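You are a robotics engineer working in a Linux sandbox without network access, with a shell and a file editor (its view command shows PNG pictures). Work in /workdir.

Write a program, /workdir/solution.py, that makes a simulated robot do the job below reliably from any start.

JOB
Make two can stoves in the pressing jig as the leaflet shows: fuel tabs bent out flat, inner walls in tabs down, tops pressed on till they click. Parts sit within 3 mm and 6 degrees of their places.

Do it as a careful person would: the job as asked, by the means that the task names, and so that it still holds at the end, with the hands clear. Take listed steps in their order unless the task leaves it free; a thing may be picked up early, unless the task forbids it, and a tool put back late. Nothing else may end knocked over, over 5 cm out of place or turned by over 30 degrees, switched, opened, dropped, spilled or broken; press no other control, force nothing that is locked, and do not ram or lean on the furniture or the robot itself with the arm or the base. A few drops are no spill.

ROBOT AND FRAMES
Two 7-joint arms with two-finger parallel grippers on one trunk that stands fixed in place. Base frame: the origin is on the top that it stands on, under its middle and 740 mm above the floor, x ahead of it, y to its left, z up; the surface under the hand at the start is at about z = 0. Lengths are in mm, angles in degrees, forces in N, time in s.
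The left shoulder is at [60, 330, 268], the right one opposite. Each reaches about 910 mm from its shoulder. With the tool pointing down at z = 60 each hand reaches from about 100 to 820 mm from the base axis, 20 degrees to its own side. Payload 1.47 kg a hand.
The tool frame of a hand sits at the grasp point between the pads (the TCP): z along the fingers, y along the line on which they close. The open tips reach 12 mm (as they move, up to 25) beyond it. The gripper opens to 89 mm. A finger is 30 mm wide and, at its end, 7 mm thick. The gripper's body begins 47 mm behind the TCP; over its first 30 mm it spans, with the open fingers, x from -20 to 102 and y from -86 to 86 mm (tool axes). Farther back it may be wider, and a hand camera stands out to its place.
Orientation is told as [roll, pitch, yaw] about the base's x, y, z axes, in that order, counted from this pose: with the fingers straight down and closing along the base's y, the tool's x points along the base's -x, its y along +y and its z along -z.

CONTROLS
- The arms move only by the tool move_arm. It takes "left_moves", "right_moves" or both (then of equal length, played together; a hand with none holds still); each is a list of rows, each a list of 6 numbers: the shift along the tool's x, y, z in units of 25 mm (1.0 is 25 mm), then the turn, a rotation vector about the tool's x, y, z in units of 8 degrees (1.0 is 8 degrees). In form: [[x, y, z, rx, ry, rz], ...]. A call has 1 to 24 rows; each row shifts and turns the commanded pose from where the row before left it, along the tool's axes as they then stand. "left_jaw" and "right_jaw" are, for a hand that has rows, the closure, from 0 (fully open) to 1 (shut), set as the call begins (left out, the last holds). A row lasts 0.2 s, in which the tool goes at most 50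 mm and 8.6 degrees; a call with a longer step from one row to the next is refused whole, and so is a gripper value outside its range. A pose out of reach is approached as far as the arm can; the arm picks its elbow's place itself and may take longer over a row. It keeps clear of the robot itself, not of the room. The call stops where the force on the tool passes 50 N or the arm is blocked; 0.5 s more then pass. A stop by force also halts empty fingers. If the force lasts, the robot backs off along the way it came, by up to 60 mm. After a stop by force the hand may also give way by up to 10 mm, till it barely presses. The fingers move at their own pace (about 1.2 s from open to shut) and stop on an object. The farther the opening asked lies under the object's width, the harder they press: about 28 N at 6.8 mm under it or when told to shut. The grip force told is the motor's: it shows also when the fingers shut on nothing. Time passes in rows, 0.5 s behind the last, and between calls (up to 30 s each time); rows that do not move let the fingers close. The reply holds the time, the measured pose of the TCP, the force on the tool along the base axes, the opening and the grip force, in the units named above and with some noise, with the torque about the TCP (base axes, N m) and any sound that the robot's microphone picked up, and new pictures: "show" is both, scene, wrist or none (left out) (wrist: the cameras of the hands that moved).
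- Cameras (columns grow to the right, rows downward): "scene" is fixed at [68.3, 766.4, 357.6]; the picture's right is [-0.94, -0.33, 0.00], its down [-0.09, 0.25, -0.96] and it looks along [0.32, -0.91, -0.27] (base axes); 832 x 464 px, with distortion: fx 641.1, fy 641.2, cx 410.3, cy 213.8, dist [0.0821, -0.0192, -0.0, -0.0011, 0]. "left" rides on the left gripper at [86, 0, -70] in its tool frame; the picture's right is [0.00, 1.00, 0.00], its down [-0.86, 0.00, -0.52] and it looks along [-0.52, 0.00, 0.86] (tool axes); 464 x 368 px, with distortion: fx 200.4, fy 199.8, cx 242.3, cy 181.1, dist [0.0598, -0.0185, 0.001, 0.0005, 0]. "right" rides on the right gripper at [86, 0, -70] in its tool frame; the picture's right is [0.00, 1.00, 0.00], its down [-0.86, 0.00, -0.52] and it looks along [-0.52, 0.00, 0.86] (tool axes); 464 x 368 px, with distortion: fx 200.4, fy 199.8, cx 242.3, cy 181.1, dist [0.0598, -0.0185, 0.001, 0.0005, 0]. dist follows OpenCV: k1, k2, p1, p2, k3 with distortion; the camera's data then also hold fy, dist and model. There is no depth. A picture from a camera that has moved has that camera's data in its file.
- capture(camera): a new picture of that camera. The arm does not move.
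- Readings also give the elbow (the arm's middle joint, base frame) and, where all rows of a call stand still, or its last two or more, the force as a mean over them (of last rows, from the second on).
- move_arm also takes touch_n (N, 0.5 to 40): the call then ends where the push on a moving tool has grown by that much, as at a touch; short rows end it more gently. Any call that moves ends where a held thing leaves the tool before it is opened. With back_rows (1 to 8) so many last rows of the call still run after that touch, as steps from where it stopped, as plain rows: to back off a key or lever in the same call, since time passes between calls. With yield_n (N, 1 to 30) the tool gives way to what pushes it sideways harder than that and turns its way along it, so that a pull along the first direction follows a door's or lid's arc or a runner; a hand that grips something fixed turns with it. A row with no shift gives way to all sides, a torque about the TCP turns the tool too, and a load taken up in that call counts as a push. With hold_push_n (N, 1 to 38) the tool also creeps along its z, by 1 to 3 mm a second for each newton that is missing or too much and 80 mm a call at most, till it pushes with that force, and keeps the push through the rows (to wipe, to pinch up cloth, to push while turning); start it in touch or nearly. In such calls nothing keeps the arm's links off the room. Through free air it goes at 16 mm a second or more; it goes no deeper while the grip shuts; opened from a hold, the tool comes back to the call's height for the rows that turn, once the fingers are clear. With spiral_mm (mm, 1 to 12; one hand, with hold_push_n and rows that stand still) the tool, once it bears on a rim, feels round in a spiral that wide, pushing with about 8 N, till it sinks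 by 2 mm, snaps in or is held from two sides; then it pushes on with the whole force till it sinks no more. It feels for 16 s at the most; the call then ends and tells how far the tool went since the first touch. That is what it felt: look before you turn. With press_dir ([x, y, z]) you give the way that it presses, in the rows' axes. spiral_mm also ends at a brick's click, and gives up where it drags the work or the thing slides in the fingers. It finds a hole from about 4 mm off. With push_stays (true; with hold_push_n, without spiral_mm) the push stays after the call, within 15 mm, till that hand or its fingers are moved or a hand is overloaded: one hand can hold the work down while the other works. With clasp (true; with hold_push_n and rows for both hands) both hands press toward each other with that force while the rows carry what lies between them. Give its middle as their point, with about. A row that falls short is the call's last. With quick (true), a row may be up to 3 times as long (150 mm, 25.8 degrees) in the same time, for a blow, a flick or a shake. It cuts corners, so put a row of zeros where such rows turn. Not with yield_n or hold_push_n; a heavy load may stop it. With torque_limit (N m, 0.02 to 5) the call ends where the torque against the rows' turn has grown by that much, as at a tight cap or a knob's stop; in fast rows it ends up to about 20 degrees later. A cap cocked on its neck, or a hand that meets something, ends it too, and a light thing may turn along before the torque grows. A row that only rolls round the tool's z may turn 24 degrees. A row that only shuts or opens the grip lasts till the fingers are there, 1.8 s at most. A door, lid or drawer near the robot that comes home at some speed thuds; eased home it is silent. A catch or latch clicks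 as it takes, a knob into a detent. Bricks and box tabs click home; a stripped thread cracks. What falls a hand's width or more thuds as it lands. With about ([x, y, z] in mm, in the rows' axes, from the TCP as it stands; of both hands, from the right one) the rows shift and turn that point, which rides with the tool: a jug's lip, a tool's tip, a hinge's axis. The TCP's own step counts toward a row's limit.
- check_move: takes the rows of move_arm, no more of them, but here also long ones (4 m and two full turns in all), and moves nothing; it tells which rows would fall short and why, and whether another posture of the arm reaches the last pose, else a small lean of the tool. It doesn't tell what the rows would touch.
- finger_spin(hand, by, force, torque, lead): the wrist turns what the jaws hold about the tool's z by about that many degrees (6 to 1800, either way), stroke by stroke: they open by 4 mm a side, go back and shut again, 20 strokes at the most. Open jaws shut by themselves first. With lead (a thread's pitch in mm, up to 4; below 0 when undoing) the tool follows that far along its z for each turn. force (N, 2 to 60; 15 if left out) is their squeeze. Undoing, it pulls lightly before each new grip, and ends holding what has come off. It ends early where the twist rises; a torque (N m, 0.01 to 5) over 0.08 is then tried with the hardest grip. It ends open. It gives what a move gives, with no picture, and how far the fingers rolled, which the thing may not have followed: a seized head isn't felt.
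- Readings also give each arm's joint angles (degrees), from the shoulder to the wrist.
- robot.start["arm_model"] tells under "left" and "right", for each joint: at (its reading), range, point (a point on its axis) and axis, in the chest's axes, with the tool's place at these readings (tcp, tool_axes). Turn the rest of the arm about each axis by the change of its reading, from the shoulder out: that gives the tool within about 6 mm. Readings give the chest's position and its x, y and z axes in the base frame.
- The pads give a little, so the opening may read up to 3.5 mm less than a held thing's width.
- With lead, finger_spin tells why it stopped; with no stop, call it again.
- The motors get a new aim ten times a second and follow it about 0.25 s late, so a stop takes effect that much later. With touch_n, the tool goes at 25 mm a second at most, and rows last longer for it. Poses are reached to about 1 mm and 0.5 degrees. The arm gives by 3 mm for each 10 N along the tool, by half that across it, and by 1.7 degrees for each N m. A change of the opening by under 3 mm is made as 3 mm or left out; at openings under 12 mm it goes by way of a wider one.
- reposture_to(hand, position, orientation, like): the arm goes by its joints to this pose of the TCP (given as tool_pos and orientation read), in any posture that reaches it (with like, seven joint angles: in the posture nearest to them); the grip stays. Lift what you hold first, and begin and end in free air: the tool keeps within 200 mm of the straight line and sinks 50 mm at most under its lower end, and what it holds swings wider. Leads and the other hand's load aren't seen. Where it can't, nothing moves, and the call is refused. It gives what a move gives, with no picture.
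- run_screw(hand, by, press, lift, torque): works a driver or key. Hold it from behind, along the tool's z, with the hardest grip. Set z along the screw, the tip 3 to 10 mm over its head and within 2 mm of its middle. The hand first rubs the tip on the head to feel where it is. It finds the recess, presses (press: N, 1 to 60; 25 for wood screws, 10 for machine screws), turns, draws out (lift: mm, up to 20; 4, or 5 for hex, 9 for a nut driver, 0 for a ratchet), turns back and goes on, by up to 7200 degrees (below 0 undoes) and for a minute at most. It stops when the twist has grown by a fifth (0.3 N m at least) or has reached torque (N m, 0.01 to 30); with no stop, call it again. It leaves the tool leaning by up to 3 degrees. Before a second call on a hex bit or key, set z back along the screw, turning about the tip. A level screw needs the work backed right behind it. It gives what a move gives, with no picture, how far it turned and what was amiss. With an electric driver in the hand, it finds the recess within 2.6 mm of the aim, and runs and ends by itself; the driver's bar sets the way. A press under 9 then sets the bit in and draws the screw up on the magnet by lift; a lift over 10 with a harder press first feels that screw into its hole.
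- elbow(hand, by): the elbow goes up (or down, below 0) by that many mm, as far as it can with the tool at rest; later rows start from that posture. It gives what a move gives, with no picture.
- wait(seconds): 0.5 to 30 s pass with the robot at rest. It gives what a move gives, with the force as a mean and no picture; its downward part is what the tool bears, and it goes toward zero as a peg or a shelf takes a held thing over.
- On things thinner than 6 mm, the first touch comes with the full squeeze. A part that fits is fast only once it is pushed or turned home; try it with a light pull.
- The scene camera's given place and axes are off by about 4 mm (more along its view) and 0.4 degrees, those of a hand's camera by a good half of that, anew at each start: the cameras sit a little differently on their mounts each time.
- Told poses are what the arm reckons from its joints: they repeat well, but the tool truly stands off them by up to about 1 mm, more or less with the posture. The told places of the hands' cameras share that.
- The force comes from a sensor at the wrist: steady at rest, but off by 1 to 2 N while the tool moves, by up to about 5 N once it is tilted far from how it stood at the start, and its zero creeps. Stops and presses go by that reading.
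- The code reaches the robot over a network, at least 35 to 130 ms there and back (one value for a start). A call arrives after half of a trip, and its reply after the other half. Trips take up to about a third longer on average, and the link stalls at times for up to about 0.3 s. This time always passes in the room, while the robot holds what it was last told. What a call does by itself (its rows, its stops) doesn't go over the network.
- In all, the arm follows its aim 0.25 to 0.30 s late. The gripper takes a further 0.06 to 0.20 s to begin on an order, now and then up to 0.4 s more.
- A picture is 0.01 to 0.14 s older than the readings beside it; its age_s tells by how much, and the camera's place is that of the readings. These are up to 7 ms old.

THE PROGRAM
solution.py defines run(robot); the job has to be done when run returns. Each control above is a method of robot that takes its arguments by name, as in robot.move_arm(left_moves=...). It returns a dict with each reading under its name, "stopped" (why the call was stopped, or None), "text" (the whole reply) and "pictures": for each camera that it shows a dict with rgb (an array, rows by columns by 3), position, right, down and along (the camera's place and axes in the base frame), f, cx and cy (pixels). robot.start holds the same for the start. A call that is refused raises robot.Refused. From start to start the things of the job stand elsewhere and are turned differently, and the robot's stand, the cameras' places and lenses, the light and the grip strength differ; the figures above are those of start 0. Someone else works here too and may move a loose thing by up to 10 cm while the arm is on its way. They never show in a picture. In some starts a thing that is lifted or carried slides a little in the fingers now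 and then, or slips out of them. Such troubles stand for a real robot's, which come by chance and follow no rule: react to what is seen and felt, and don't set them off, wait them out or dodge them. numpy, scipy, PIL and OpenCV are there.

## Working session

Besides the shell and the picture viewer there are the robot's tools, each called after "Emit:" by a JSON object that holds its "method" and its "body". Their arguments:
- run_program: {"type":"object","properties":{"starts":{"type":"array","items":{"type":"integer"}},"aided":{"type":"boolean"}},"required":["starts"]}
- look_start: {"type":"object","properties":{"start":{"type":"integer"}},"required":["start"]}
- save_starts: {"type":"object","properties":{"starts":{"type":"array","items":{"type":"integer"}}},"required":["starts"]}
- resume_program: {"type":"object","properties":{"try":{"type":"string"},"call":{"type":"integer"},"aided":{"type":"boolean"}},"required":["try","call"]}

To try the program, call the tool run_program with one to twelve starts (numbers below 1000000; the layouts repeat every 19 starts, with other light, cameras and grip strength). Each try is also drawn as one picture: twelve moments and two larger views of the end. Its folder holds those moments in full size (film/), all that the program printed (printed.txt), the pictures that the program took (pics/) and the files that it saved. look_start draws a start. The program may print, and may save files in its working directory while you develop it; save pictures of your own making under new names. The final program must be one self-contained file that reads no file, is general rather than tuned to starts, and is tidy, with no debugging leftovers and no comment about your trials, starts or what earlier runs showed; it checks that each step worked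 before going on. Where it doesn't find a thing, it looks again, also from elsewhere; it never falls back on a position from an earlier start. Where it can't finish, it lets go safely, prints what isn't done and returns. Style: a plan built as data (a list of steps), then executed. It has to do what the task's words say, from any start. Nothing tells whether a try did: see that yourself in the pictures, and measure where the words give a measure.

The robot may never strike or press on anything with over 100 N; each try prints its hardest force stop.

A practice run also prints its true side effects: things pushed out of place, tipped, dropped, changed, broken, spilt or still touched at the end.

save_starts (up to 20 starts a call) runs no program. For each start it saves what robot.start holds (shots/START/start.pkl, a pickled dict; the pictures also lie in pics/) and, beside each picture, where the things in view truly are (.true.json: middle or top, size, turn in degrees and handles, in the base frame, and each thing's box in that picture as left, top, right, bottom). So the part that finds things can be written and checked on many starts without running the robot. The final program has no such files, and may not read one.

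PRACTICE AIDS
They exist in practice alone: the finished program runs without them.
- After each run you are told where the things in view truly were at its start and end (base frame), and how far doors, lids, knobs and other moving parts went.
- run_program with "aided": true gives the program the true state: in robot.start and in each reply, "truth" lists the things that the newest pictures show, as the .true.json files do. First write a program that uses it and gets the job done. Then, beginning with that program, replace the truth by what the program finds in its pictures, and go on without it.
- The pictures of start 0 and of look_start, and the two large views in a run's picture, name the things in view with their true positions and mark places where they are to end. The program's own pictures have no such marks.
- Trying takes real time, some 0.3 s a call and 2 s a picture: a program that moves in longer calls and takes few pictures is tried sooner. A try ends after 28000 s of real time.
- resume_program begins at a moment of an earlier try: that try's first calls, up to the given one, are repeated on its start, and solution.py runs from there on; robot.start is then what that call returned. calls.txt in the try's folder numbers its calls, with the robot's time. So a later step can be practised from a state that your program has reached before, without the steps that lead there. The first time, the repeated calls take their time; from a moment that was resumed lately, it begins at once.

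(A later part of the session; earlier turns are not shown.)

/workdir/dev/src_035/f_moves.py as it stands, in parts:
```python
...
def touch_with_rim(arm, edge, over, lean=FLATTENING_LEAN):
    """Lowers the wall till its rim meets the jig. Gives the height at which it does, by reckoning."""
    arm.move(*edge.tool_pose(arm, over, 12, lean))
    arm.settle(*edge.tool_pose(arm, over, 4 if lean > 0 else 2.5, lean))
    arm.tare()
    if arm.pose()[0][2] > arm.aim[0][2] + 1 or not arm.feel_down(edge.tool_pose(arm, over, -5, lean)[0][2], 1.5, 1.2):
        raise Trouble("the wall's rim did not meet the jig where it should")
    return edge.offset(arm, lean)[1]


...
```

```bash
cd /workdir/dev; cat src/c_sight.py src/d_parts.py
```

```text
class View:
    """A hand camera's picture. Colours are told by their tint: log(R/G) and log(G/B), less the wood's."""

    def __init__(self, picture, arm, tool_pose, opening):
        self.arm = arm
        self.place = np.array(picture["position"], float)
        self.axes = np.array([picture["right"], picture["down"], picture["along"]], float).T
        self.focal = np.array([picture["f"], picture["fy"]])
        self.centre = np.array([picture["cx"], picture["cy"]])
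        self.lens = picture["dist"]
        self.rgb = cv2.GaussianBlur(picture["rgb"].astype(np.float32), (0, 0), 0.7) + 6
        logs = np.log(cv2.GaussianBlur(self.rgb, (0, 0), 0.7))
        self.tint = logs[..., :2] - logs[..., 1:]
        self.clear = np.zeros(self.rgb.shape[:2], np.uint8)
        self.clear[3:-40, 3:-3] = 1
        for finger in finger_pieces(opening):
            self.cover(tool_pose[0] + finger @ tool_pose[1].T)

    def eye(self, mount_error=None):
        error = self.arm.mount_error if mount_error is None else mount_error
        return self.place + self.axes @ error[:3], self.axes @ Rotation.from_rotvec(np.radians(error[3:])).as_matrix()

    def project(self, points, mount_error=None):
        place, axes = self.eye(mount_error)
        local = (points - place) @ axes
        x, y = np.moveaxis(np.clip(local[..., :2] / np.maximum(local[..., 2:], 1), -1.7, 1.7), -1, 0)
        k1, k2, p1, p2, k3 = self.lens
        r2 = np.minimum(x * x + y * y, 2.6)
        bend = 1 + r2 * (k1 + r2 * (k2 + r2 * k3))
        return self.centre + self.focal * np.stack([x * bend + 2 * p1 * x * y + p2 * (r2 + 2 * x * x),
                                                    y * bend + 2 * p2 * x * y + p1 * (r2 + 2 * y * y)], -1)

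    def cover(self, points):
        """Marks what a convex thing hides."""
        hull = cv2.convexHull(self.project(points.reshape(-1, 3)).round().astype(np.int32))
        cv2.fillConvexPoly(self.clear, hull, 0)
        cv2.polylines(self.clear, [hull], True, 0, 5)

    def without(self, parts):
        """This view with what the parts hide left out."""
        view = copy(self)
        view.clear = self.clear.copy()
        for part in parts:
            view.cover(part.middle + part.shape.rings(12) @ part.axes.T)
        return view

    @cached_property
    def classes(self):
        """For each pixel, how surely it is green paint, yellow paint, bare metal and the jig's orange."""
        a, b = np.moveaxis(self.tint - self.arm.wood_tint, -1, 0)
        paint, green = ramp(b - 1.15 * a, 0.1, 0.26), ramp(-a - 0.2 * b, -0.04, 0.04)
        return np.stack([paint * green, paint * (1 - green), (1 - paint) * ramp(-a - b, 0.14, 0.3),
                         (1 - paint) * ramp(a + b, 0.1, 0.22)], -1)

    def pixels(self, image, points):
        """The image's values at these points of the room, and whether the camera has them in sight."""
        uv = self.project(points)
        column = np.clip(uv[..., 0] + 0.5, 0, image.shape[1] - 1).astype(int)
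        row = np.clip(uv[..., 1] + 0.5, 0, image.shape[0] - 1).astype(int)
        return image[row, column], self.clear[row, column]

    def find_edges(self, uv, outward, steps, reach):
        """Searches across an outline for the expected steps in tint. Gives their offsets and strengths."""
        offsets = np.arange(-reach - 1, reach + 1.1, 0.5)
        line = uv[:, None] + offsets[:, None] * outward[:, None]
        along = outward[:, None, ::-1] * [1, -1]
        maps = [(line + side * along).astype(np.float32) for side in (0, -1.2, 1.2)]
        rgb = sum(cv2.remap(self.rgb, at, None, cv2.INTER_LINEAR, borderMode=cv2.BORDER_REPLICATE) for at in maps)
        fall = (rgb[:, :-4] - rgb[:, 4:]) / rgb.mean(1, keepdims=True)
        tint = np.sum((fall[..., :2] - fall[..., 1:]) * unit(steps)[:, None], -1)
        strength = np.maximum(tint + 0.2 * np.abs(fall.mean(-1)), 0)
        offsets, index = offsets[2:-2], np.arange(len(uv))
        best = np.clip(np.argmax(strength * (1 - 0.5 * (offsets / reach) ** 2), 1), 1, len(offsets) - 2)
        before, peak, after = (strength[index, best + i] for i in (-1, 0, 1))
        shift = np.clip((after - before) / np.maximum(4 * peak - 2 * before - 2 * after, 1e-6), -1, 1)
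        seen = cv2.remap(self.clear, maps[0], None, cv2.INTER_NEAREST).min(1)
        return offsets[best] + shift / 2, peak * seen, seen


def fit_edges(views, outline, project, x, spread, reaches):
    """Shifts the numbers x till a model's outline lies on the edges in the views.

    outline(view, x) gives model points, their tangents, points on their inner side and the steps in tint.
    Gives x, and the share of the outline in sight that was found.
    """
    x, start, spread = np.array(x, float), np.array(x, float), np.asarray(spread, float)
    for reach in reaches:
        slopes, offsets, strengths, in_sight = [], [], [], 0
        for view in views:
            points, tangents, inner, steps = outline(view, x)
            uv = project(view, points, x)
            outward = unit(project(view, points + 0.3 * unit(tangents), x) - uv)[:, ::-1] * [1, -1]
            outward *= np.sign(np.sum(outward * (uv - project(view, inner, x)), 1, keepdims=True))
            offset, strength, seen = view.find_edges(uv, outward, steps, reach)
            slopes.append([np.sum((project(view, points, x + d) - uv) * outward, 1) * 100 for d in np.eye(len(x)) / 100])
            offsets.append(offset)
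            strengths.append(strength)
            in_sight += int(seen.sum())
        J, offsets, trust = np.hstack(slopes).T, np.concatenate(offsets), ramp(np.concatenate(strengths), 0.015, 0.09)
        step = np.zeros(len(x))
        for width in (reach, reach / 2, reach / 3, reach / 4):
            weight = trust / (1 + ((offsets - J @ step) / max(width, 0.5)) ** 2) ** 2 / 2
            normal = J.T * weight @ J + np.diag(spread ** -2.0)
            step = np.linalg.solve(normal, J.T @ (weight * offsets) + (start - x) / spread ** 2)
        x += step
    found = np.sum((np.abs(offsets - J @ step) < 1.0) & (trust > 0.15))
    return x, found / max(in_sight, 20)


def plan_view(views, z):
    """The views' classes laid on a level plane and averaged, with the place of each cell."""
    x, y = np.meshgrid(np.arange(20, 640, MAP_CELL), np.arange(-640, 640, MAP_CELL), indexing="ij")
    places = np.stack([x, y, np.full_like(x, z)], -1).astype(float)
    total, count = 0, 0
    for view in views:
        classes, seen = view.pixels(view.classes, places)
        weight = seen * (unit(view.place - places)[..., 2] > 0.6)
        total, count = total + classes * weight[..., None], count + weight
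    return (total / np.maximum(count, 1)[..., None]).astype(np.float32), places


@dataclass
class Jig:
    """Where the jig stands, and with it the board."""
    middle: np.ndarray
    yaw: float
    green_side: int

    @property
    def axes(self):
        return turn(UP, self.yaw)

    def point(self, x, y, z):
        return self.middle + np.stack(np.broadcast_arrays(x, y, z), -1) @ self.axes.T

    def local(self, points):
        return (points - self.middle) @ self.axes

    def side(self, colour):
        return self.green_side if colour == "green" else -self.green_side

    def well(self, colour):
        return self.point(0, self.side(colour) * WELL_Y, WELL_Z)

    @classmethod
    def search(cls, views):
        """The best match for the jig's orange top and its two labels, or None."""
        classes, places = plan_view(views, JIG_Z)
        x, y = np.meshgrid(*[np.arange(-160, 161, MAP_CELL)] * 2, indexing="ij")
        best, found = 0.9, None
        for yaw in range(-40, 41, 4):
            local = np.stack([x, y, 0 * x], -1) @ turn(UP, yaw)
            outside = np.max(np.abs(local[..., :2]) - JIG_HALF, -1)
            top, border = outside < 0, (outside > 0) & (outside < 22)
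            labels = [np.max(np.abs(local[..., :2] - (LABEL_X, side * WELL_Y)) - LABEL_HALF, -1) < 1 for side in (1, -1)]
            orange = cv2.filter2D(classes[..., 3], -1, top / top.sum() - border / border.sum())
            paint = [cv2.filter2D(classes[..., :2].copy(), -1, label / label.sum()) for label in labels]
            for side in (1, -1):
                match = orange + (paint[::side][0][..., 0] + paint[::side][1][..., 1]) / 2
                if match.max() > best:
                    best, found = match.max(), cls(level(places.reshape(-1, 3)[match.argmax()]), float(yaw), side)
        return found

    def outline(self, view):
        """The edges of the top and the labels. Where a side face shows, only the light changes."""
        points, tangents, inner, steps = rectangle((0, 0), JIG_HALF, 5.0, TINTS["orange"])
        outward = np.cross(tangents, UP)
        steps[np.sum((self.local(view.place) - points) * outward, 1) > 0] = 0
        labels = [rectangle((LABEL_X, self.side(c) * WELL_Y), LABEL_HALF, 2.5, TINTS[c] - TINTS["orange"]) for c in COLOURS]
        return [np.vstack(column) for column in zip((points, tangents, inner, steps), *labels)]

    def fitted(self, views, reaches=(5, 3, 2, 2), spread=3.0, calibrate=False):
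        """The jig as it fits the views, or None. If asked, the error in their camera's mount is fitted too."""
        def project(view, points, x):
            return view.project(level(x) + points @ turn(UP, x[2]).T, x[3:] if calibrate else None)

        start, spreads = [*self.middle[:2], self.yaw], [spread, spread, spread / 2]
        if calibrate:
            start, spreads = [*start, *views[0].arm.mount_error], spreads + [2.5] * 3 + [0.4] * 3
        x, found = fit_edges(views, lambda view, x: self.outline(view), project, start, spreads, reaches)
        if found < (0.6 if calibrate else 0.45):
            return None
        if calibrate:
            views[0].arm.mount_error = x[3:]
        return replace(self, middle=level(x), yaw=x[2])


def rectangle(middle, half, spacing, tint):
    """The outline of a rectangle on the jig's top, for fit_edges."""
    corners = np.array([[*(np.multiply(half, signs) + middle), JIG_Z] for signs in ((1, 1), (-1, 1), (-1, -1), (1, -1))])
    points, tangents = [], []
    for a, b in zip(corners, np.roll(corners, -1, 0)):
        length = np.linalg.norm(b - a)
        for along in np.linspace(3, length - 3, int(length / spacing)):
            points.append(a + (b - a) * along / length)
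            tangents.append(b - a)
    return np.array(points), np.array(tangents), np.tile(corners.mean(0), (len(points), 1)), np.tile(tint, (len(points), 1))


@dataclass
class Shape:
    """A can part as a body of revolution: (radius, height) from its foot up, painted between two heights."""
    profile: tuple
    painted: tuple
    width: float
    tube: bool = False

    @property
    def height(self):
        return self.profile[-1][1]

    def rings(self, count):
        round_about = heading(np.arange(count) * 360 / count)
        return np.array([radius * round_about + (height - self.height / 2) * UP for radius, height in self.profile])

    @cached_property
    def patches(self):
        """Patches of the surface: places, normals times areas, and what each colour class is worth there."""
        paint, metal, hollow = (1, 1, -0.3, 0, -0.35), (-0.3, -0.3, 1, 0, -0.35), (-0.6, -0.6, 0.3, 0, 0)
        corners = np.array([(0, 0), *self.profile, (0, self.height)], float)
        places, normals, worths = [], [], []
        for a, b in zip(corners, corners[1:]):
            count = int(np.ceil(np.linalg.norm(b - a) / 5.5))
            for i in range(count):
                radius, height = a + (b - a) * (i + 0.5) / count
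                n = int(np.ceil(radius * 0.75)) + 1
                round_about = heading((np.arange(n) + i / 2) * 360 / n)
                places.append(radius * round_about + (height - self.height / 2) * UP)
                normals.append(((b - a)[1] * round_about - (b - a)[0] * UP) * 2 * np.pi * radius / n / count)
                worths += [paint if self.painted[0] < height < self.painted[1] else hollow if self.tube else metal] * n
        return np.vstack(places), np.vstack(normals), np.array(worths, float)


SHAPES = {"bottom": Shape(((22.0, 0), (28.8, 7.8), (28.8, 27)), (7.8, 27), 59.6),
          "top": Shape(((27.3, 0), (28.5, 20), (25.5, 27), (22.5, 31), (23.7, 35)), (0, 31), 56.9),
          "wall": Shape(((20.5, 0), (20.5, 36)), (0, 36), 42.8, tube=True)}
TAB_HINGE, TAB_START, TAB_SPAN = 30.0, 25.0, 36.0
ROUND_WALL, ALONG_WALL = np.arange(0, 360, 3), np.arange(-17, 18)


def fine_detail(unrolled):
    detail = np.subtract(*(gaussian_filter(unrolled, width, mode=("wrap", "nearest")) for width in (0.7, 2.5)))
    return detail - detail.mean(1, keepdims=True)


def tab_cuts():
    """How the dark cuts round the three tabs show on an unrolled wall."""
    beside = np.abs((ROUND_WALL[:, None] + 60) % 120 - 60) - TAB_SPAN / 2
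    below = TAB_HINGE - SHAPES["wall"].height / 2 - ALONG_WALL
    cuts = fine_detail(-1.0 * (np.maximum(beside, below) == 0))
    return cuts / np.linalg.norm(cuts)


@dataclass(eq=False)
class Part:
    """A part's middle and axes. z runs from its foot to its rim; a wall's x points at its first tab."""
    kind: str
    colour: str
    middle: np.ndarray
    axes: np.ndarray
    in_tool: tuple = None
    lettering: np.ndarray = 0.0
    failed_grips: tuple = ()
    flat_tabs: int = 0
    fresh: bool = False
    lost: bool = False

    @property
    def shape(self):
        return SHAPES[self.kind]

    @property
    def axis(self):
        return self.axes[:, 2]

    @property
    def upper_axis(self):
        return self.axis if self.axis[2] > 0 else -self.axis

    @property
    def crown(self):
        """The way to the end that is on top in a stove."""
        return -self.axis if self.shape.tube else self.axis

    def tab(self, number):
        return self.axes @ heading(120.0 * number)

    def __str__(self):
        return f"{self.colour} {self.kind}"

    def distance(self, points):
        radius = self.shape.width / 2 + (5 if self.shape.tube else 0)
        return cylinder_distance(points, self.middle - self.axis * self.shape.height / 2, self.axis, radius, self.shape.height)

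    def facing(self, view, middles, axes):
        """For each pose, the places of the surface's patches, and the area that each turns to the camera."""
        places, normals, _ = self.shape.patches
        places, normals = middles[..., None, :] + places @ np.swapaxes(axes, -1, -2), normals @ np.swapaxes(axes, -1, -2)
        return places, np.maximum(np.sum(normals * unit(view.place - places), -1), 0)

    def match(self, views, middles, axes):
        """For each pose, the area in the views that speaks for it."""
        worths, score = self.shape.patches[2], 0
        for view in views:
            places, area = self.facing(view, middles, axes)
            classes, seen = view.pixels(view.classes, places)
            score += np.sum(seen * area * (np.sum(classes * worths[:, :4], -1) + worths[:, 4]), -1)
        return score / len(views)

    def paint(self, views):
        """The colour of the paint. It is glossy, and over the jig it takes on the jig's tint."""
        tint, total = 0, 1e-9
        for view in views:
            places, area = self.facing(view, self.middle, self.axes)
            classes, seen = view.pixels(view.classes, places)
            area *= seen * classes[:, :2].sum(1) * (self.shape.patches[2][:, 0] > 0)
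            tint, total = tint + area @ (view.pixels(view.tint, places)[0] - view.arm.wood_tint), total + area.sum()
        a, b = tint / total - TINTS["orange"] * (self.middle[2] > JIG_Z - 1)
        return COLOURS[int(a + 0.2 * b > 0.02)]

    def search(self, views, shift=10.0, tilt=12.0):
        """Moves the pose to where the colours in the views match best. Gives the match."""
        random = np.random.default_rng(0)
        mean, spread = np.zeros(5), np.array([shift, shift, shift / 2.5, tilt, tilt])
        for count in (240, 120, 80, 60, 60, 60, 40):
            tries = mean + spread * random.standard_normal((count, 5))
            best = tries[np.argsort(-self.match(views, *self.moved(tries)))[:count // 8]]
            mean, spread = best.mean(0), 0.65 * best.std(0) + 0.35 * spread
        self.middle, self.axes = self.moved(mean)
        return self.match(views, self.middle, self.axes)

    def moved(self, x):
        return self.middle + x[..., :3], Rotation.from_rotvec(np.radians(x[..., 3:]) @ self.axes.T[:2]).as_matrix() @ self.axes

    def outline(self, view, x):
        """The silhouette, and the near side of the end that faces the camera, for fit_edges."""
        middle, axes = self.moved(x)
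        eye, rings = (view.place - middle) @ axes, self.shape.rings(48)
        hull = rings.reshape(-1, 3)[cv2.convexHull(view.project(middle + rings.reshape(-1, 3) @ axes.T).astype(np.float32),
                                                   returnPoints=False)[:, 0]]
        sides = np.roll(hull, -1, 0) - hull
        pieces = np.maximum(np.linalg.norm(sides, axis=1) // 3, 1).astype(int)
        points = np.vstack([a + side * (np.arange(n)[:, None] + 0.5) / n for a, side, n in zip(hull, sides, pieces)])
        tangents = np.repeat(sides, pieces, 0)
        low, high = np.array(self.shape.painted) - self.shape.height / 2
        end = rings[-1] if eye[2] > 0 else rings[0]
        painted = (points[:, 2] > low - 0.1) & (points[:, 2] < high + 0.1) & (points[:, 2] != end[0, 2])
        steps = np.where(painted[:, None], TINTS[self.colour], TINTS["metal"])
        near = end[np.sum(end[:, :2] * (eye - end)[:, :2], 1) > 0.2 * np.linalg.norm(end[0, :2]) * np.linalg.norm(eye)]
        inner = np.vstack([np.zeros_like(points), near * UP])
        steps = np.vstack([steps, np.tile(TINTS["metal"] - TINTS[self.colour], (len(near), 1))])
        return np.vstack([points, near]), np.vstack([tangents, np.cross(UP, near)]), inner, steps

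    def refit(self, views, reaches=(5, 4, 3, 2, 2), spread=(5, 5, 5, 8, 8), above=-np.inf):
        """Fits the pose to the edges above a height. Gives the share of the outline that was found."""
        def outline(view, x):
            edges = self.outline(view, x)
            return [column[self.middle[2] + edges[0] @ self.axes[2] > above] for column in edges]

        def project(view, points, x):
            middle, axes = self.moved(x)
            return view.project(middle + points @ axes.T)

        x, found = fit_edges(views, outline, project, np.zeros(5), spread, reaches)
        self.middle, self.axes = self.moved(x)
        return found

    def line_up(self, views, axis, within, above=-np.inf):
        """Takes a part that hardly leans from a direction to be in line with it."""
        if angle_between(self.axis, axis) < within:
            self.axes = swing(self.axis, axis) @ self.axes
            self.refit(views, (3, 2, 2), (2, 2, 2, 0.01, 0.01), above)

    def stand_straight(self, views):
        self.line_up(views, np.sign(self.axis[2]) * UP, 5)

    def find_tabs(self, views, expected=None):
        """Turns a wall's axes to its tabs, going by their cuts, its lettering and any expected axes.

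        The tabs' own colours count as far as the wall stands upright.
        """
        options, worths = [], []
        known = 5 * self.lettering / (np.linalg.norm(self.lettering) + 1e-9) + 7 * tab_cuts()
        for flip in (0, 180):
            wall = replace(self, axes=self.axes @ turn(EX, flip))
            signs = np.maximum(wall.tab_signs(views, TAB_START), wall.tab_signs(views, 90)) * abs(self.axis[2])
            seen = wall.unrolled(views)
            likeness = np.array([np.sum(np.roll(seen, -i, 0) * known) for i in range(len(seen))])
            worths.append(sum(np.roll(signs, -40 * k) for k in range(3)) + likeness / (np.linalg.norm(seen) + 1e-9))
            options.append(wall.axes @ turn(UP, ROUND_WALL))
        options, worths = np.vstack(options), np.concatenate(worths)
        if expected is not None:
            worths -= (np.degrees(Rotation.from_matrix(expected.T @ options).magnitude()) / 30) ** 2
        self.axes = options[worths.argmax()]
        self.lettering = self.lettering + self.unrolled(views)

    def unrolled(self, views):
        """The fine detail on a wall's outside, laid flat."""
        outward = heading(ROUND_WALL)[:, None] @ self.axes.T
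        places = self.middle + self.shape.profile[0][0] * outward + ALONG_WALL[:, None] * self.axis
        total = 0
        for view in views:
            light, seen = view.pixels(np.log(view.rgb[..., 1]), places)
            weight = seen * ramp(np.sum(outward * unit(view.place - places), -1), 0.15, 0.6)
            total = total + weight * np.tanh(fine_detail(light) / 0.15)
        return total

    def tab_signs(self, views, angle):
        """All round a wall, how much the views show a tab there that is bent out by this angle."""
        radius, half = self.shape.profile[0][0], self.shape.height / 2
        outward = heading(ROUND_WALL)[:, None]
        across, along = (values[:, None] for values in grid((-4.0, -1.5, 1.5, 4.0), (1.5, 3.2, 5.0)))
        sin, cos = np.sin(np.radians(angle)), np.cos(np.radians(angle))
        points = outward * (radius + along * sin) + np.cross(UP, outward) * across + UP * (TAB_HINGE - half + along * cos)
        signs = 0
        for view in views:
            ray = unit((view.place - self.middle) @ self.axes - points)
            facing = np.sum(ray * (UP * sin - outward * cos), -1)
            a, b = np.sum(ray[..., :2] ** 2, -1) + 1e-9, np.sum((ray * points)[..., :2], -1)
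            gap = b * b - a * (np.sum(points[..., :2] ** 2, -1) - (radius + 0.6) ** 2)
            crossings = (np.array([-1, 1])[:, None, None] * np.sqrt(np.abs(gap)) - b) / a
            height = points[..., 2] + crossings * ray[..., 2]
            on_wall = (gap > 0) & (height > -half) & (height < np.where(np.abs(crossings) < 8, TAB_HINGE - half, half + 0.6))
            hidden, backed = np.any(on_wall & (crossings > 0), 0), np.any(on_wall & (crossings < 0), 0)
            places = self.middle + points @ self.axes.T
            tint, seen = view.pixels(view.tint, places)
            blue = np.clip(np.sum(view.arm.wood_tint - tint, -1) / 0.3, 0, 2)
            paint = view.pixels(view.classes, places)[0][..., :2].sum(-1)
            for shows, usable in ((blue, facing > 0), (paint, (facing < 0) & ~backed)):
                weight = np.abs(facing) * usable * seen * ~hidden
                beside = [(np.roll(shows, i, 0), np.roll(weight, i, 0) + 1e-3) for i in (-11, 11)]
                ground = sum(v * w for v, w in beside) / sum(w for _, w in beside)
                signs += np.mean(weight * (shows - ground), 1)
        return signs


def likely_places(views, jig):
    """Places on the table where the views show paint or bare metal, the likeliest first."""
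    classes, places = plan_view(views, 26.0)
    local = jig.local(places)
    can = classes[..., 0] + classes[..., 1] + 0.4 * classes[..., 2] * (places[..., 0] > 140)
    can[(local[..., 0] > RAIL_X + 10) | (np.abs(local[..., 1]) > SEARCH_Y)] = 0
    for side in (-1, 1):
        can[np.max(np.abs(local[..., :2] - (LABEL_X, side * WELL_Y)) - LABEL_HALF, -1) < 10] = 0
    for x, y, radius, _ in COLUMNS:
        can[np.hypot(places[..., 0] - x, places[..., 1] - y) < radius + 12] = 0
    found = []
    while len(found) < 12:
        smooth = cv2.GaussianBlur(can, (0, 0), 16 / MAP_CELL)
        if smooth.max() < 0.025:
            break
        found.append(places.reshape(-1, 3)[smooth.argmax()])
        can[np.linalg.norm(places - found[-1], axis=-1) < 46] = 0
    return found
```

```bash
cd /workdir/runs; grep -n "did not meet" 03[2-5]_*/log.txt | cut -c1-160; awk -F'[][]' '$2>=700 && $2<=745' 035_start4/log.txt | cut -c1-170; cat /workdir/dev/hooks.py
```

```text
034_start11/log.txt:606:[1181] TROUBLE the wall's rim did not meet the jig where it should
035_start31/log.txt:371:[818] TROUBLE the wall's rim did not meet the jig where it should
035_start37/log.txt:578:[1035] TROUBLE the wall's rim did not meet the jig where it should
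035_start4/log.txt:321:[737] TROUBLE the wall's rim did not meet the jig where it should
035_start4/log.txt:630:[1334] TROUBLE the wall's rim did not meet the jig where it should
[700] over 2.0
[705]    nudge [ 0.   0.  -1.2] at [397.6  45.2  79.5] F [-0.1 -0.1  0.2] M [-20.  90.  10.] [398.7  45.5  59.7]
[706]    nudge [-0.  -0.  -1.2] at [397.4  45.3  78.6] F [-0.1 -0.1  0.1] M [-40.  90.  10.] [398.5  45.6  58.8]
[707]    nudge [-0.  -0.  -1.2] at [397.5  45.4  77.6] F [-0.3  0.2  0. ] M [-60.  50.  10.] [398.6  45.7  57.8]
[708]    nudge [-0.   0.  -1.2] at [397.6  45.5  77.3] F [-0.2  0.2  1.6] M [-100.  100.   10.] [398.7  45.8  57.5]
[708] rim -0.6
[713]    nudge [-0. -0. -3.] at [407.   45.9  75.4] F [-0.2 -0.1  0. ] M [-40.  60.  10.] [408.1  46.2  55.6]
[714]    nudge [-0.8  0.  -0. ] at [406.   45.7  75.4] F [-0.  -0.1  0. ] M [-20. 100.  10.] [407.1  46.   55.6]
[715]    nudge [-0.8  0.  -0. ] at [404.9  45.6  75.3] F [0.  0.  0.1] M [-60. 110.  10.] [406.   45.9  55.5]
[716]    nudge [-0.8  0.  -0. ] at [403.9  45.8  75.4] F [ 0. -0. -0.] M [-40.  90.  10.] [405.   46.1  55.6]
[717]    nudge [-0.8  0.  -0. ] at [403.9  45.8  75.4] F [-0. -0. -0.] M [-30.  90.  10.] [405.   46.1  55.6]
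[718]    nudge [-0.8  0.  -0. ] at [403.5  45.7  75.5] F [ 2.1  0.2 -0.2] M [-50.   0.  20.] [404.6  46.   55.7]
[719]    nudge [-0.   0.  -0.8] at [403.4  45.7  75.2] F [ 2.6 -0.1  0.9] M [-60.   0.  10.] [404.5  46.1  55.5]
[720]    nudge [-0.   0.  -0.8] at [403.3  45.4  74.9] F [ 2.6 -0.2  1.2] M [-60.  10.  10.] [404.4  45.8  55.2]
[721]    nudge [-0.   0.  -0.8] at [403.3  45.6  74.5] F [ 2.3 -0.5  2.5] M [-60.  50.  20.] [404.4  46.   54.7]
[722]    nudge [-0.   0.  -0.8] at [403.3  45.8  74.4] F [ 2.1 -0.8  3.1] M [-80.  70.  20.] [404.4  46.2  54.6]
[723]    nudge [-0.   0.  -0.8] at [403.4  46.4  74.4] F [ 1.6 -0.8  4.5] M [-50. 130.  10.] [404.5  46.8  54.6]
[724]    nudge [-0.   0.  -0.8] at [403.4  46.5  74.3] F [ 1.  -0.5  6. ] M [-60. 190.  10.] [404.5  46.9  54.5]
[725]    nudge [-0.   0.  -0.8] at [403.6  47.   73.8] F [ 0.8 -0.5  6.3] M [-60. 180.  10.] [404.7  47.4  54. ]
[726]    nudge [-0.4  0.  -0.8] at [403.7  46.7  72.3] F [0.7 0.3 5.5] M [-30. 140.   0.] [404.8  47.1  52.5]
[727]    nudge [-0.4  0.  -0.8] at [403.6  46.8  71.6] F [ 1.  -0.5  5.1] M [-40. 150.  10.] [404.7  47.2  51.8]
[728]    nudge [-0.   0.  -0.8] at [403.6  47.   71.1] F [ 0.9 -0.4  5.4] M [-70. 160.  10.] [404.7  47.4  51.3]
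[729]    nudge [-0.4  0.  -0.8] at [403.5  47.   71.1] F [ 2.1 -0.5  5.8] M [-70. 130.  10.] [404.6  47.4  51.3]
[730]    nudge [-0.   0.  -0.8] at [403.5  47.1  71.1] F [ 1.6 -1.   7.5] M [-100.  170.   20.] [404.6  47.5  51.3]
[731]    nudge [-0.   0.  -0.8] at [403.5  47.   71.1] F [ 1.1 -0.2  8.8] M [-70. 200.   0.] [404.6  47.5  51.4]
[732]    nudge [-0.   0.  -0.8] at [403.6  47.1  70.9] F [ 0.7 -0.6 10.3] M [-90. 240.  10.] [404.7  47.5  51.1]
[733] press_tab over -0.3 rim -0.6 depth 6.4
[737] TROUBLE the wall's rim did not meet the jig where it should
[742] pic with green wall at [ 391.2 -164.4   52.5] tilt 179.8 | err [ 0.2  0.6 -0.5] true tilt 179 az err 0 tabs [92.7, 92.5, 87.7]
[742]   refit 1 found 0.88 green wall at [ 391.7 -164.2   53.6] tilt 179.6 | err [0.7 0.8 0.6] true tilt 179 az err 0 tabs [92.7, 92.5, 87.7]
[742]   refit 1 found 0.89 green wall at [ 391.8 -164.    53.7] tilt 179.8 | err [0.8 1.  0.7] true tilt 179 az err 0 tabs [92.7, 92.5, 87.7]
[742]   refit 1 found 0.88 green wall at [ 391.8 -164.1   53.7] tilt 179.8 | err [0.8 0.9 0.7] true tilt 179 az err 0 tabs [92.7, 92.5, 87.7]
[743] held over [ 390.6 -164.4   33.8] last seen [391.0, -165.0, 34.0]
[744]    nudge [ 0.   0.  -1.5] at [ 390.2 -164.8   52.1] F [-0.2 -0.   0.1] M [-30.   0.  10.] [ 390.4 -164.6   32.9]
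[745]    nudge [-0.  -0.  -1.5] at [ 390.5 -164.5   51. ] F [-0.1 -0.1 -0. ] M [-20.  40.  20.] [ 390.7 -164.3   31.8]
# ---- dev hooks ----
import pickle, time, sys, traceback
np.set_printoptions(precision=1, suppress=True, linewidth=200)
T0=time.time(); LOG=open('log.txt','w',buffering=1); DEV={'truth':{},'views':[],'n':0,'step':'','cell':None,'fresh':set()}
def L(*a): print(f"[{DEV['n']}]",*a,file=LOG)
NAME={'bottom':'can bottom','top':'can top','wall':'inner wall'}
def tru(part): return DEV['truth'].get(f'{part.colour} {NAME[part.kind]}')
def tabs(part): return [t['now'] for n,t in sorted(DEV['truth'].items()) if part.colour in n and 'tab' in n] if part.kind=='wall' else ''
def cmp(part):
    t=tru(part)
    s=f"{part} at {part.middle} tilt {angle_between(part.axis,UP):.1f}"
    if not t: return s
    s+=f" | err {part.middle-t['centre']} true tilt {t['tilt']}"+('' if t['name'] in DEV['fresh'] else ' STALE')
    if part.kind=='wall' and abs(part.axis[2])>.8: s+=f" az err {(bearing(part.axes[:,0])-t['yaw']+98.6*np.sign(part.axis[2])+60)%120-60:.0f} tabs {tabs(part)}"
    return s
def wrap(owner,name):
    def deco(f):
        if owner is None: old=globals()[name]; globals()[name]=lambda *a,**k:f(old,*a,**k)
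        else: old=getattr(owner,name); setattr(owner,name,lambda *a,**k:f(old,*a,**k))
    return deco
class Spy:
    def __init__(s,r): s.r=r; s.start=r.start; s.Refused=r.Refused
    def __getattr__(s,name):
        def f(**kw):
            try: rep=getattr(s.r,name)(**kw)
            except s.Refused as e: L('REFUSED',name,kw.get('hand'),np.array(kw.get('position',0)),np.array(kw.get('like',0)),e); raise
            DEV['n']+=1
            if rep.get('truth'):
                DEV['fresh']={t['name'] for t in rep['truth']}
                held=[f'{a.held.colour} {NAME[a.held.kind]}' for a in DEV['cell'].arms if a.held] if DEV['cell'] else []
                for t in rep['truth']:
                    o=DEV['truth'].get(t['name']); t['n']=DEV['n']; t['held']=t['name'] in held
                    if o and 'centre' in t and 'tab' not in t['name'] and not t['held'] and not o['held'] and np.linalg.norm(np.subtract(t['centre'],o['centre']))>5: L('MOVED',t['name'],'since',o['n'],o['centre'],t['centre'],'tilt',t.get('tilt'))
                    DEV['truth'][t['name']]=t
            if rep.get('stopped'): L('STOP',name,rep['stopped'][:75],[(rep[h+'_tool_pos'],rep[h+'_orientation'],rep[h+'_contact_force']) for h in('left','right') if h+'_moves' in kw or kw.get('hand')==h])
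            if rep.get('heard'): L('HEARD',rep['heard'])
            return rep
        return f
@wrap(View,'__init__')
def _(old,s,pic,arm,pose,opening):
    old(s,pic,arm,pose,opening); c=arm.cell; s.n=DEV['n']
    DEV['views'].append({'n':DEV['n'],'jpg':cv2.imencode('.png',pic['rgb'])[1],'pic':{k:v for k,v in pic.items() if k!='rgb'},'arm':arm.name,'pose':pose,'opening':opening,'step':DEV['step'],'truth':dict(DEV['truth']),'fresh':DEV['fresh'],
      'mount':arm.mount_error,'wood':arm.wood_tint,'jig':c.jig and (c.jig.middle,c.jig.yaw,c.jig.green_side),'held':arm.held and str(arm.held),'parts':{k:dict(vars(p),failed_grips=()) for k,p in c.parts.items()}})
@wrap(Cell,'__init__')
def _(old,s,r): old(s,r); DEV['cell']=s
@wrap(Jig,'fitted')
def _(old,s,views,*a,**k):
    r=old(s,views,*a,**k); t=DEV['truth'].get('pressing jig'); j=r or s
    L('jig',bool(r),len(views),views[0].arm.name,'shift',(j.middle-s.middle)[:2],'err',t and (j.middle-t['centre'])[:2],f'yaw {j.yaw:.2f}',views[0].arm.mount_error if k.get('calibrate') else DEV['cell'].creep); return r
@wrap(Part,'refit')
def _(old,s,views,*a,**k):
    r=old(s,views,*a,**k)
    if not(a and a[0]==(3,2,2)): L(f'  refit {len(views)} found {r:.2f}',cmp(s))
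    return r
@wrap(Cell,'recognise')
def _(old,s,place): r=old(s,place); L('recognise',place,r and cmp(r)); return r
@wrap(Cell,'measure')
def _(old,s,p):
    r=old(s,p); L('measure',bool(r),cmp(p)); return r
@wrap(Cell,'look_again')
def _(old,s): L('LOOKAGAIN'); return old(s)
@wrap(Cell,'survey')
def _(old,s): L('SURVEY'); return old(s)
@wrap(Arm,'take_hold')
def _(old,s,p,w): old(s,p,w); tru(p) and tru(p).update(held=True); L('hold',s.name,str(p),s.opening(),'rpy',tool_angles(s.aim[1]),p.in_tool[0],s.reading('joint angles'))
@wrap(Arm,'nudge')
def _(old,s,sh):
    at,f=old(s,sh); L('   nudge',sh,'at',at,'F',f,'M',(s.reading('moment')*1000).round(),s.held and s.held.middle); return at,f
@wrap(None,'check_hold')
def _(old,arm,view):
    a=arm.held.in_tool; v=old(arm,view); v or L('HOLD UNSEEN'); b=arm.held.in_tool
    if np.linalg.norm(a[0]-b[0])>1.6 or angle_between(a[1][:,2],b[1][:,2])>1: L('SLID',b[0]-a[0],f'{angle_between(a[1][:,2],b[1][:,2]):.1f}deg',cmp(arm.held))
    return v
@wrap(None,'open_tab')
def _(old,arm,e): r=old(arm,e); L(f'over {r:.1f}'); return r
@wrap(None,'press')
def _(old,*a,**k): r=old(*a,**k); L(f'pressed {r:.1f}'); return r
@wrap(None,'press_tab')
def _(old,arm,e,over,rim): r=old(arm,e,over,rim); L(f'press_tab over {over:.1f} rim {rim:.1f} depth {rim-(99 if r is None else r):.1f}'); return r
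@wrap(None,'touch_with_rim')
def _(old,*a): r=old(*a); L(f'rim {r:.1f}'); return r
@wrap(None,'hold_over')
def _(old,arm,m): old(arm,m); L('held over',arm.held.middle,'last seen',tru(arm.held) and tru(arm.held)['centre'])
@wrap(Arm,'picture')
def _(old,s):
    v=old(s)
    if s.held: L('pic with',cmp(s.held))
    return v
def _step(words,f):
    def g(cell,*a):
        DEV['step']=words; L('=====',words,cell.readings['clock'])
        try: return f(cell,*a)
        except Trouble as e: L('TROUBLE',e); raise
    return g
PLAN=[(w,_step(w,f),*a) for w,f,*a in PLAN]
@wrap(None,'run')
def _(old,robot):
    try: old(Spy(robot))
    except Exception: L(traceback.format_exc()); raise
    finally: pickle.dump(DEV['views'],open('views.pkl','wb')); L('END',time.process_time(),time.time()-T0)
```

```bash
cd /workdir/dev; sed -i 's/if arm.pose()\[0\]\[2\] > arm.aim\[0\]\[2\] + 1 or not/if arm.pose()[0][2] > arm.aim[0][2] + 2 or not/' src/f_moves.py; cat build.sh; ./build.sh; cd ..; python3 - <<'E'
import ast,collections,re
src=open('solution.py').read(); t=ast.parse(src)
defs=set()
for n in ast.walk(t):
    if isinstance(n,(ast.FunctionDef,ast.ClassDef)): defs.add(n.name)
for n in t.body:
    if isinstance(n,ast.Assign):
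        for x in ast.walk(n):
            if isinstance(x,ast.Name) and isinstance(x.ctx,ast.Store): defs.add(x.id)
    if isinstance(n,(ast.Import,ast.ImportFrom)):
        for a in n.names: defs.add(a.asname or a.name)
used=collections.Counter()
attrs_store=set()
for n in ast.walk(t):
    if isinstance(n,ast.Name) and isinstance(n.ctx,ast.Load): used[n.id]+=1
    if isinstance(n,ast.Attribute):
        if isinstance(n.ctx,ast.Load): used[n.attr]+=1
        else: attrs_store.add(n.attr)
print('unused',[d for d in defs|attrs_store if not used[d]])
for f in ast.walk(t):
    if isinstance(f,ast.FunctionDef):
        st={x.id for x in ast.walk(f) if isinstance(x,ast.Name) and isinstance(x.ctx,ast.Store)}|{a.arg for a in f.args.args}
        ld={x.id for x in ast.walk(f) if isinstance(x,ast.Name) and isinstance(x.ctx,ast.Load)}
        u=st-ld-{'_','self'}
        if u: print(f.name,u)
print(max(len(l) for l in src.splitlines()), len(src.splitlines()), sum(len(l)>120 for l in src.splitlines()))
print(re.findall(r'truth|open\(|pickle|print\(.*',src))
E
```

```text
#!/bin/bash
cd /workdir/dev
python3 - "$@" <<'P'
import sys,glob
parts=[open(f).read().strip('\n') for f in sorted(glob.glob('src/*.py'))+sys.argv[1:]]
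open('../solution.py','w').write('\n\n\n'.join(parts)+'\n')
P
python3 -m py_compile ../solution.py && wc -l ../solution.py
1739 ../solution.py
unused ['WELL_RADIUS', 'run', '__init__', '__str__', 'bearing']
127 1739 22
['truth', 'print(f"Trouble at \'{words}\': {trouble}")', 'print("Not done:", "; ".join(words for words, *_ in PLAN[index:]))']
```

```bash
cd /workdir/dev; awk 'length>120 {print FILENAME":"FNR": "$0}' src/*.py; cat ed.py; grep -n "bearing" *.py | head -5
```

```text
src/a_base.py:151:     link = [(x, y, z) for x in (-18, 18) for y, z in ((half, tip - 40), (half + 30, tip - 42), (half + 48, -40), (5, -47))]
src/c_sight.py:95:             slopes.append([np.sum((project(view, points, x + d) - uv) * outward, 1) * 100 for d in np.eye(len(x)) / 100])
src/c_sight.py:155:             labels = [np.max(np.abs(local[..., :2] - (LABEL_X, side * WELL_Y)) - LABEL_HALF, -1) < 1 for side in (1, -1)]
src/c_sight.py:169:         labels = [rectangle((LABEL_X, self.side(c) * WELL_Y), LABEL_HALF, 2.5, TINTS[c] - TINTS["orange"]) for c in COLOURS]
src/c_sight.py:190:     corners = np.array([[*(np.multiply(half, signs) + middle), JIG_Z] for signs in ((1, 1), (-1, 1), (-1, -1), (1, -1))])
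src/c_sight.py:197:     return np.array(points), np.array(tangents), np.tile(corners.mean(0), (len(points), 1)), np.tile(tint, (len(points), 1))
src/d_parts.py:94:         return cylinder_distance(points, self.middle - self.axis * self.shape.height / 2, self.axis, radius, self.shape.height)
src/d_parts.py:99:         places, normals = middles[..., None, :] + places @ np.swapaxes(axes, -1, -2), normals @ np.swapaxes(axes, -1, -2)
src/d_parts.py:134:         return self.middle + x[..., :3], Rotation.from_rotvec(np.radians(x[..., 3:]) @ self.axes.T[:2]).as_matrix() @ self.axes
src/d_parts.py:140:         hull = rings.reshape(-1, 3)[cv2.convexHull(view.project(middle + rings.reshape(-1, 3) @ axes.T).astype(np.float32),
src/d_parts.py:215:         points = outward * (radius + along * sin) + np.cross(UP, outward) * across + UP * (TAB_HINGE - half + along * cos)
src/d_parts.py:224:             on_wall = (gap > 0) & (height > -half) & (height < np.where(np.abs(crossings) < 8, TAB_HINGE - half, half + 0.6))
src/e_cell.py:40:         gaps += [part.distance(points) for part in self.parts.values() if not (part is without or part in held or part.lost)]
src/e_cell.py:64:         cost = blocked + np.maximum(np.abs(reach - 400) - 90, 0) / 4 + np.abs(spots[:, 1]) / 25 + 100 * (np.abs(y) < 150)
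src/e_cell.py:71:         """Pictures from above, from other places than the last time. Till the jig is known, of the table's middle only."""
src/e_cell.py:99:         return self.note_jig(self.jig.fitted([view.without(self.parts.values()) for view in views], *settings, **options))
src/e_cell.py:162:             known = any(not part.lost and np.linalg.norm((part.middle - place)[:2]) < 34 for part in self.parts.values())
src/f_moves.py:44:     p = part.middle + 9 * part.shape.tube * part.crown + (past_axis - reach_of_tips(part.shape.width))[:, None] * R[:, :, 2]
src/f_moves.py:213:     x, y, z, slope, spin, flip = grid((340, 390), (-40, 40), (210, 260, 310), (-25, 0, 25), np.arange(0, 360, 30), (-1, 1))
src/f_moves.py:285:         """The wall's pose, leaning away from the jig, with its rim at the next tab so far over the edge and above it."""
src/g_steps.py:49:         press(cell, bottom.middle - (bottom.shape.height / 2 - DOME_HEIGHT) * UP, 4, drag=4.5 * unit(level(bottom.axis)))
src/g_steps.py:148:     PLAN += [(f"put the {colour} top on", put_top_on, colour), (f"press the {colour} top till it clicks", press_top, colour)]
def sub(f,a,b,n=1):
    f='/workdir/dev/'+f; s=open(f).read(); assert s.count(a)>=1,(f,a); open(f,'w').write(s.replace(a,b,n))
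def cut(f,start,end,new):
    f='/workdir/dev/'+f; s=open(f).read(); i=s.index(start); j=s.index(end,i+1) if end else len(s); open(f,'w').write(s[:i]+new+s[j:])
cover.py:14:    if not o: bad+=1; print('NONE',c.jig.middle[:2],pos,round(d),round(bearing(axes[:,0])),round(angle_between(w.axis,UP)))
hooks.py:14:    if part.kind=='wall' and abs(part.axis[2])>.8: s+=f" az err {(bearing(part.axes[:,0])-t['yaw']+98.6*np.sign(part.axis[2])+60)%120-60:.0f} tabs {tabs(part)}"
```

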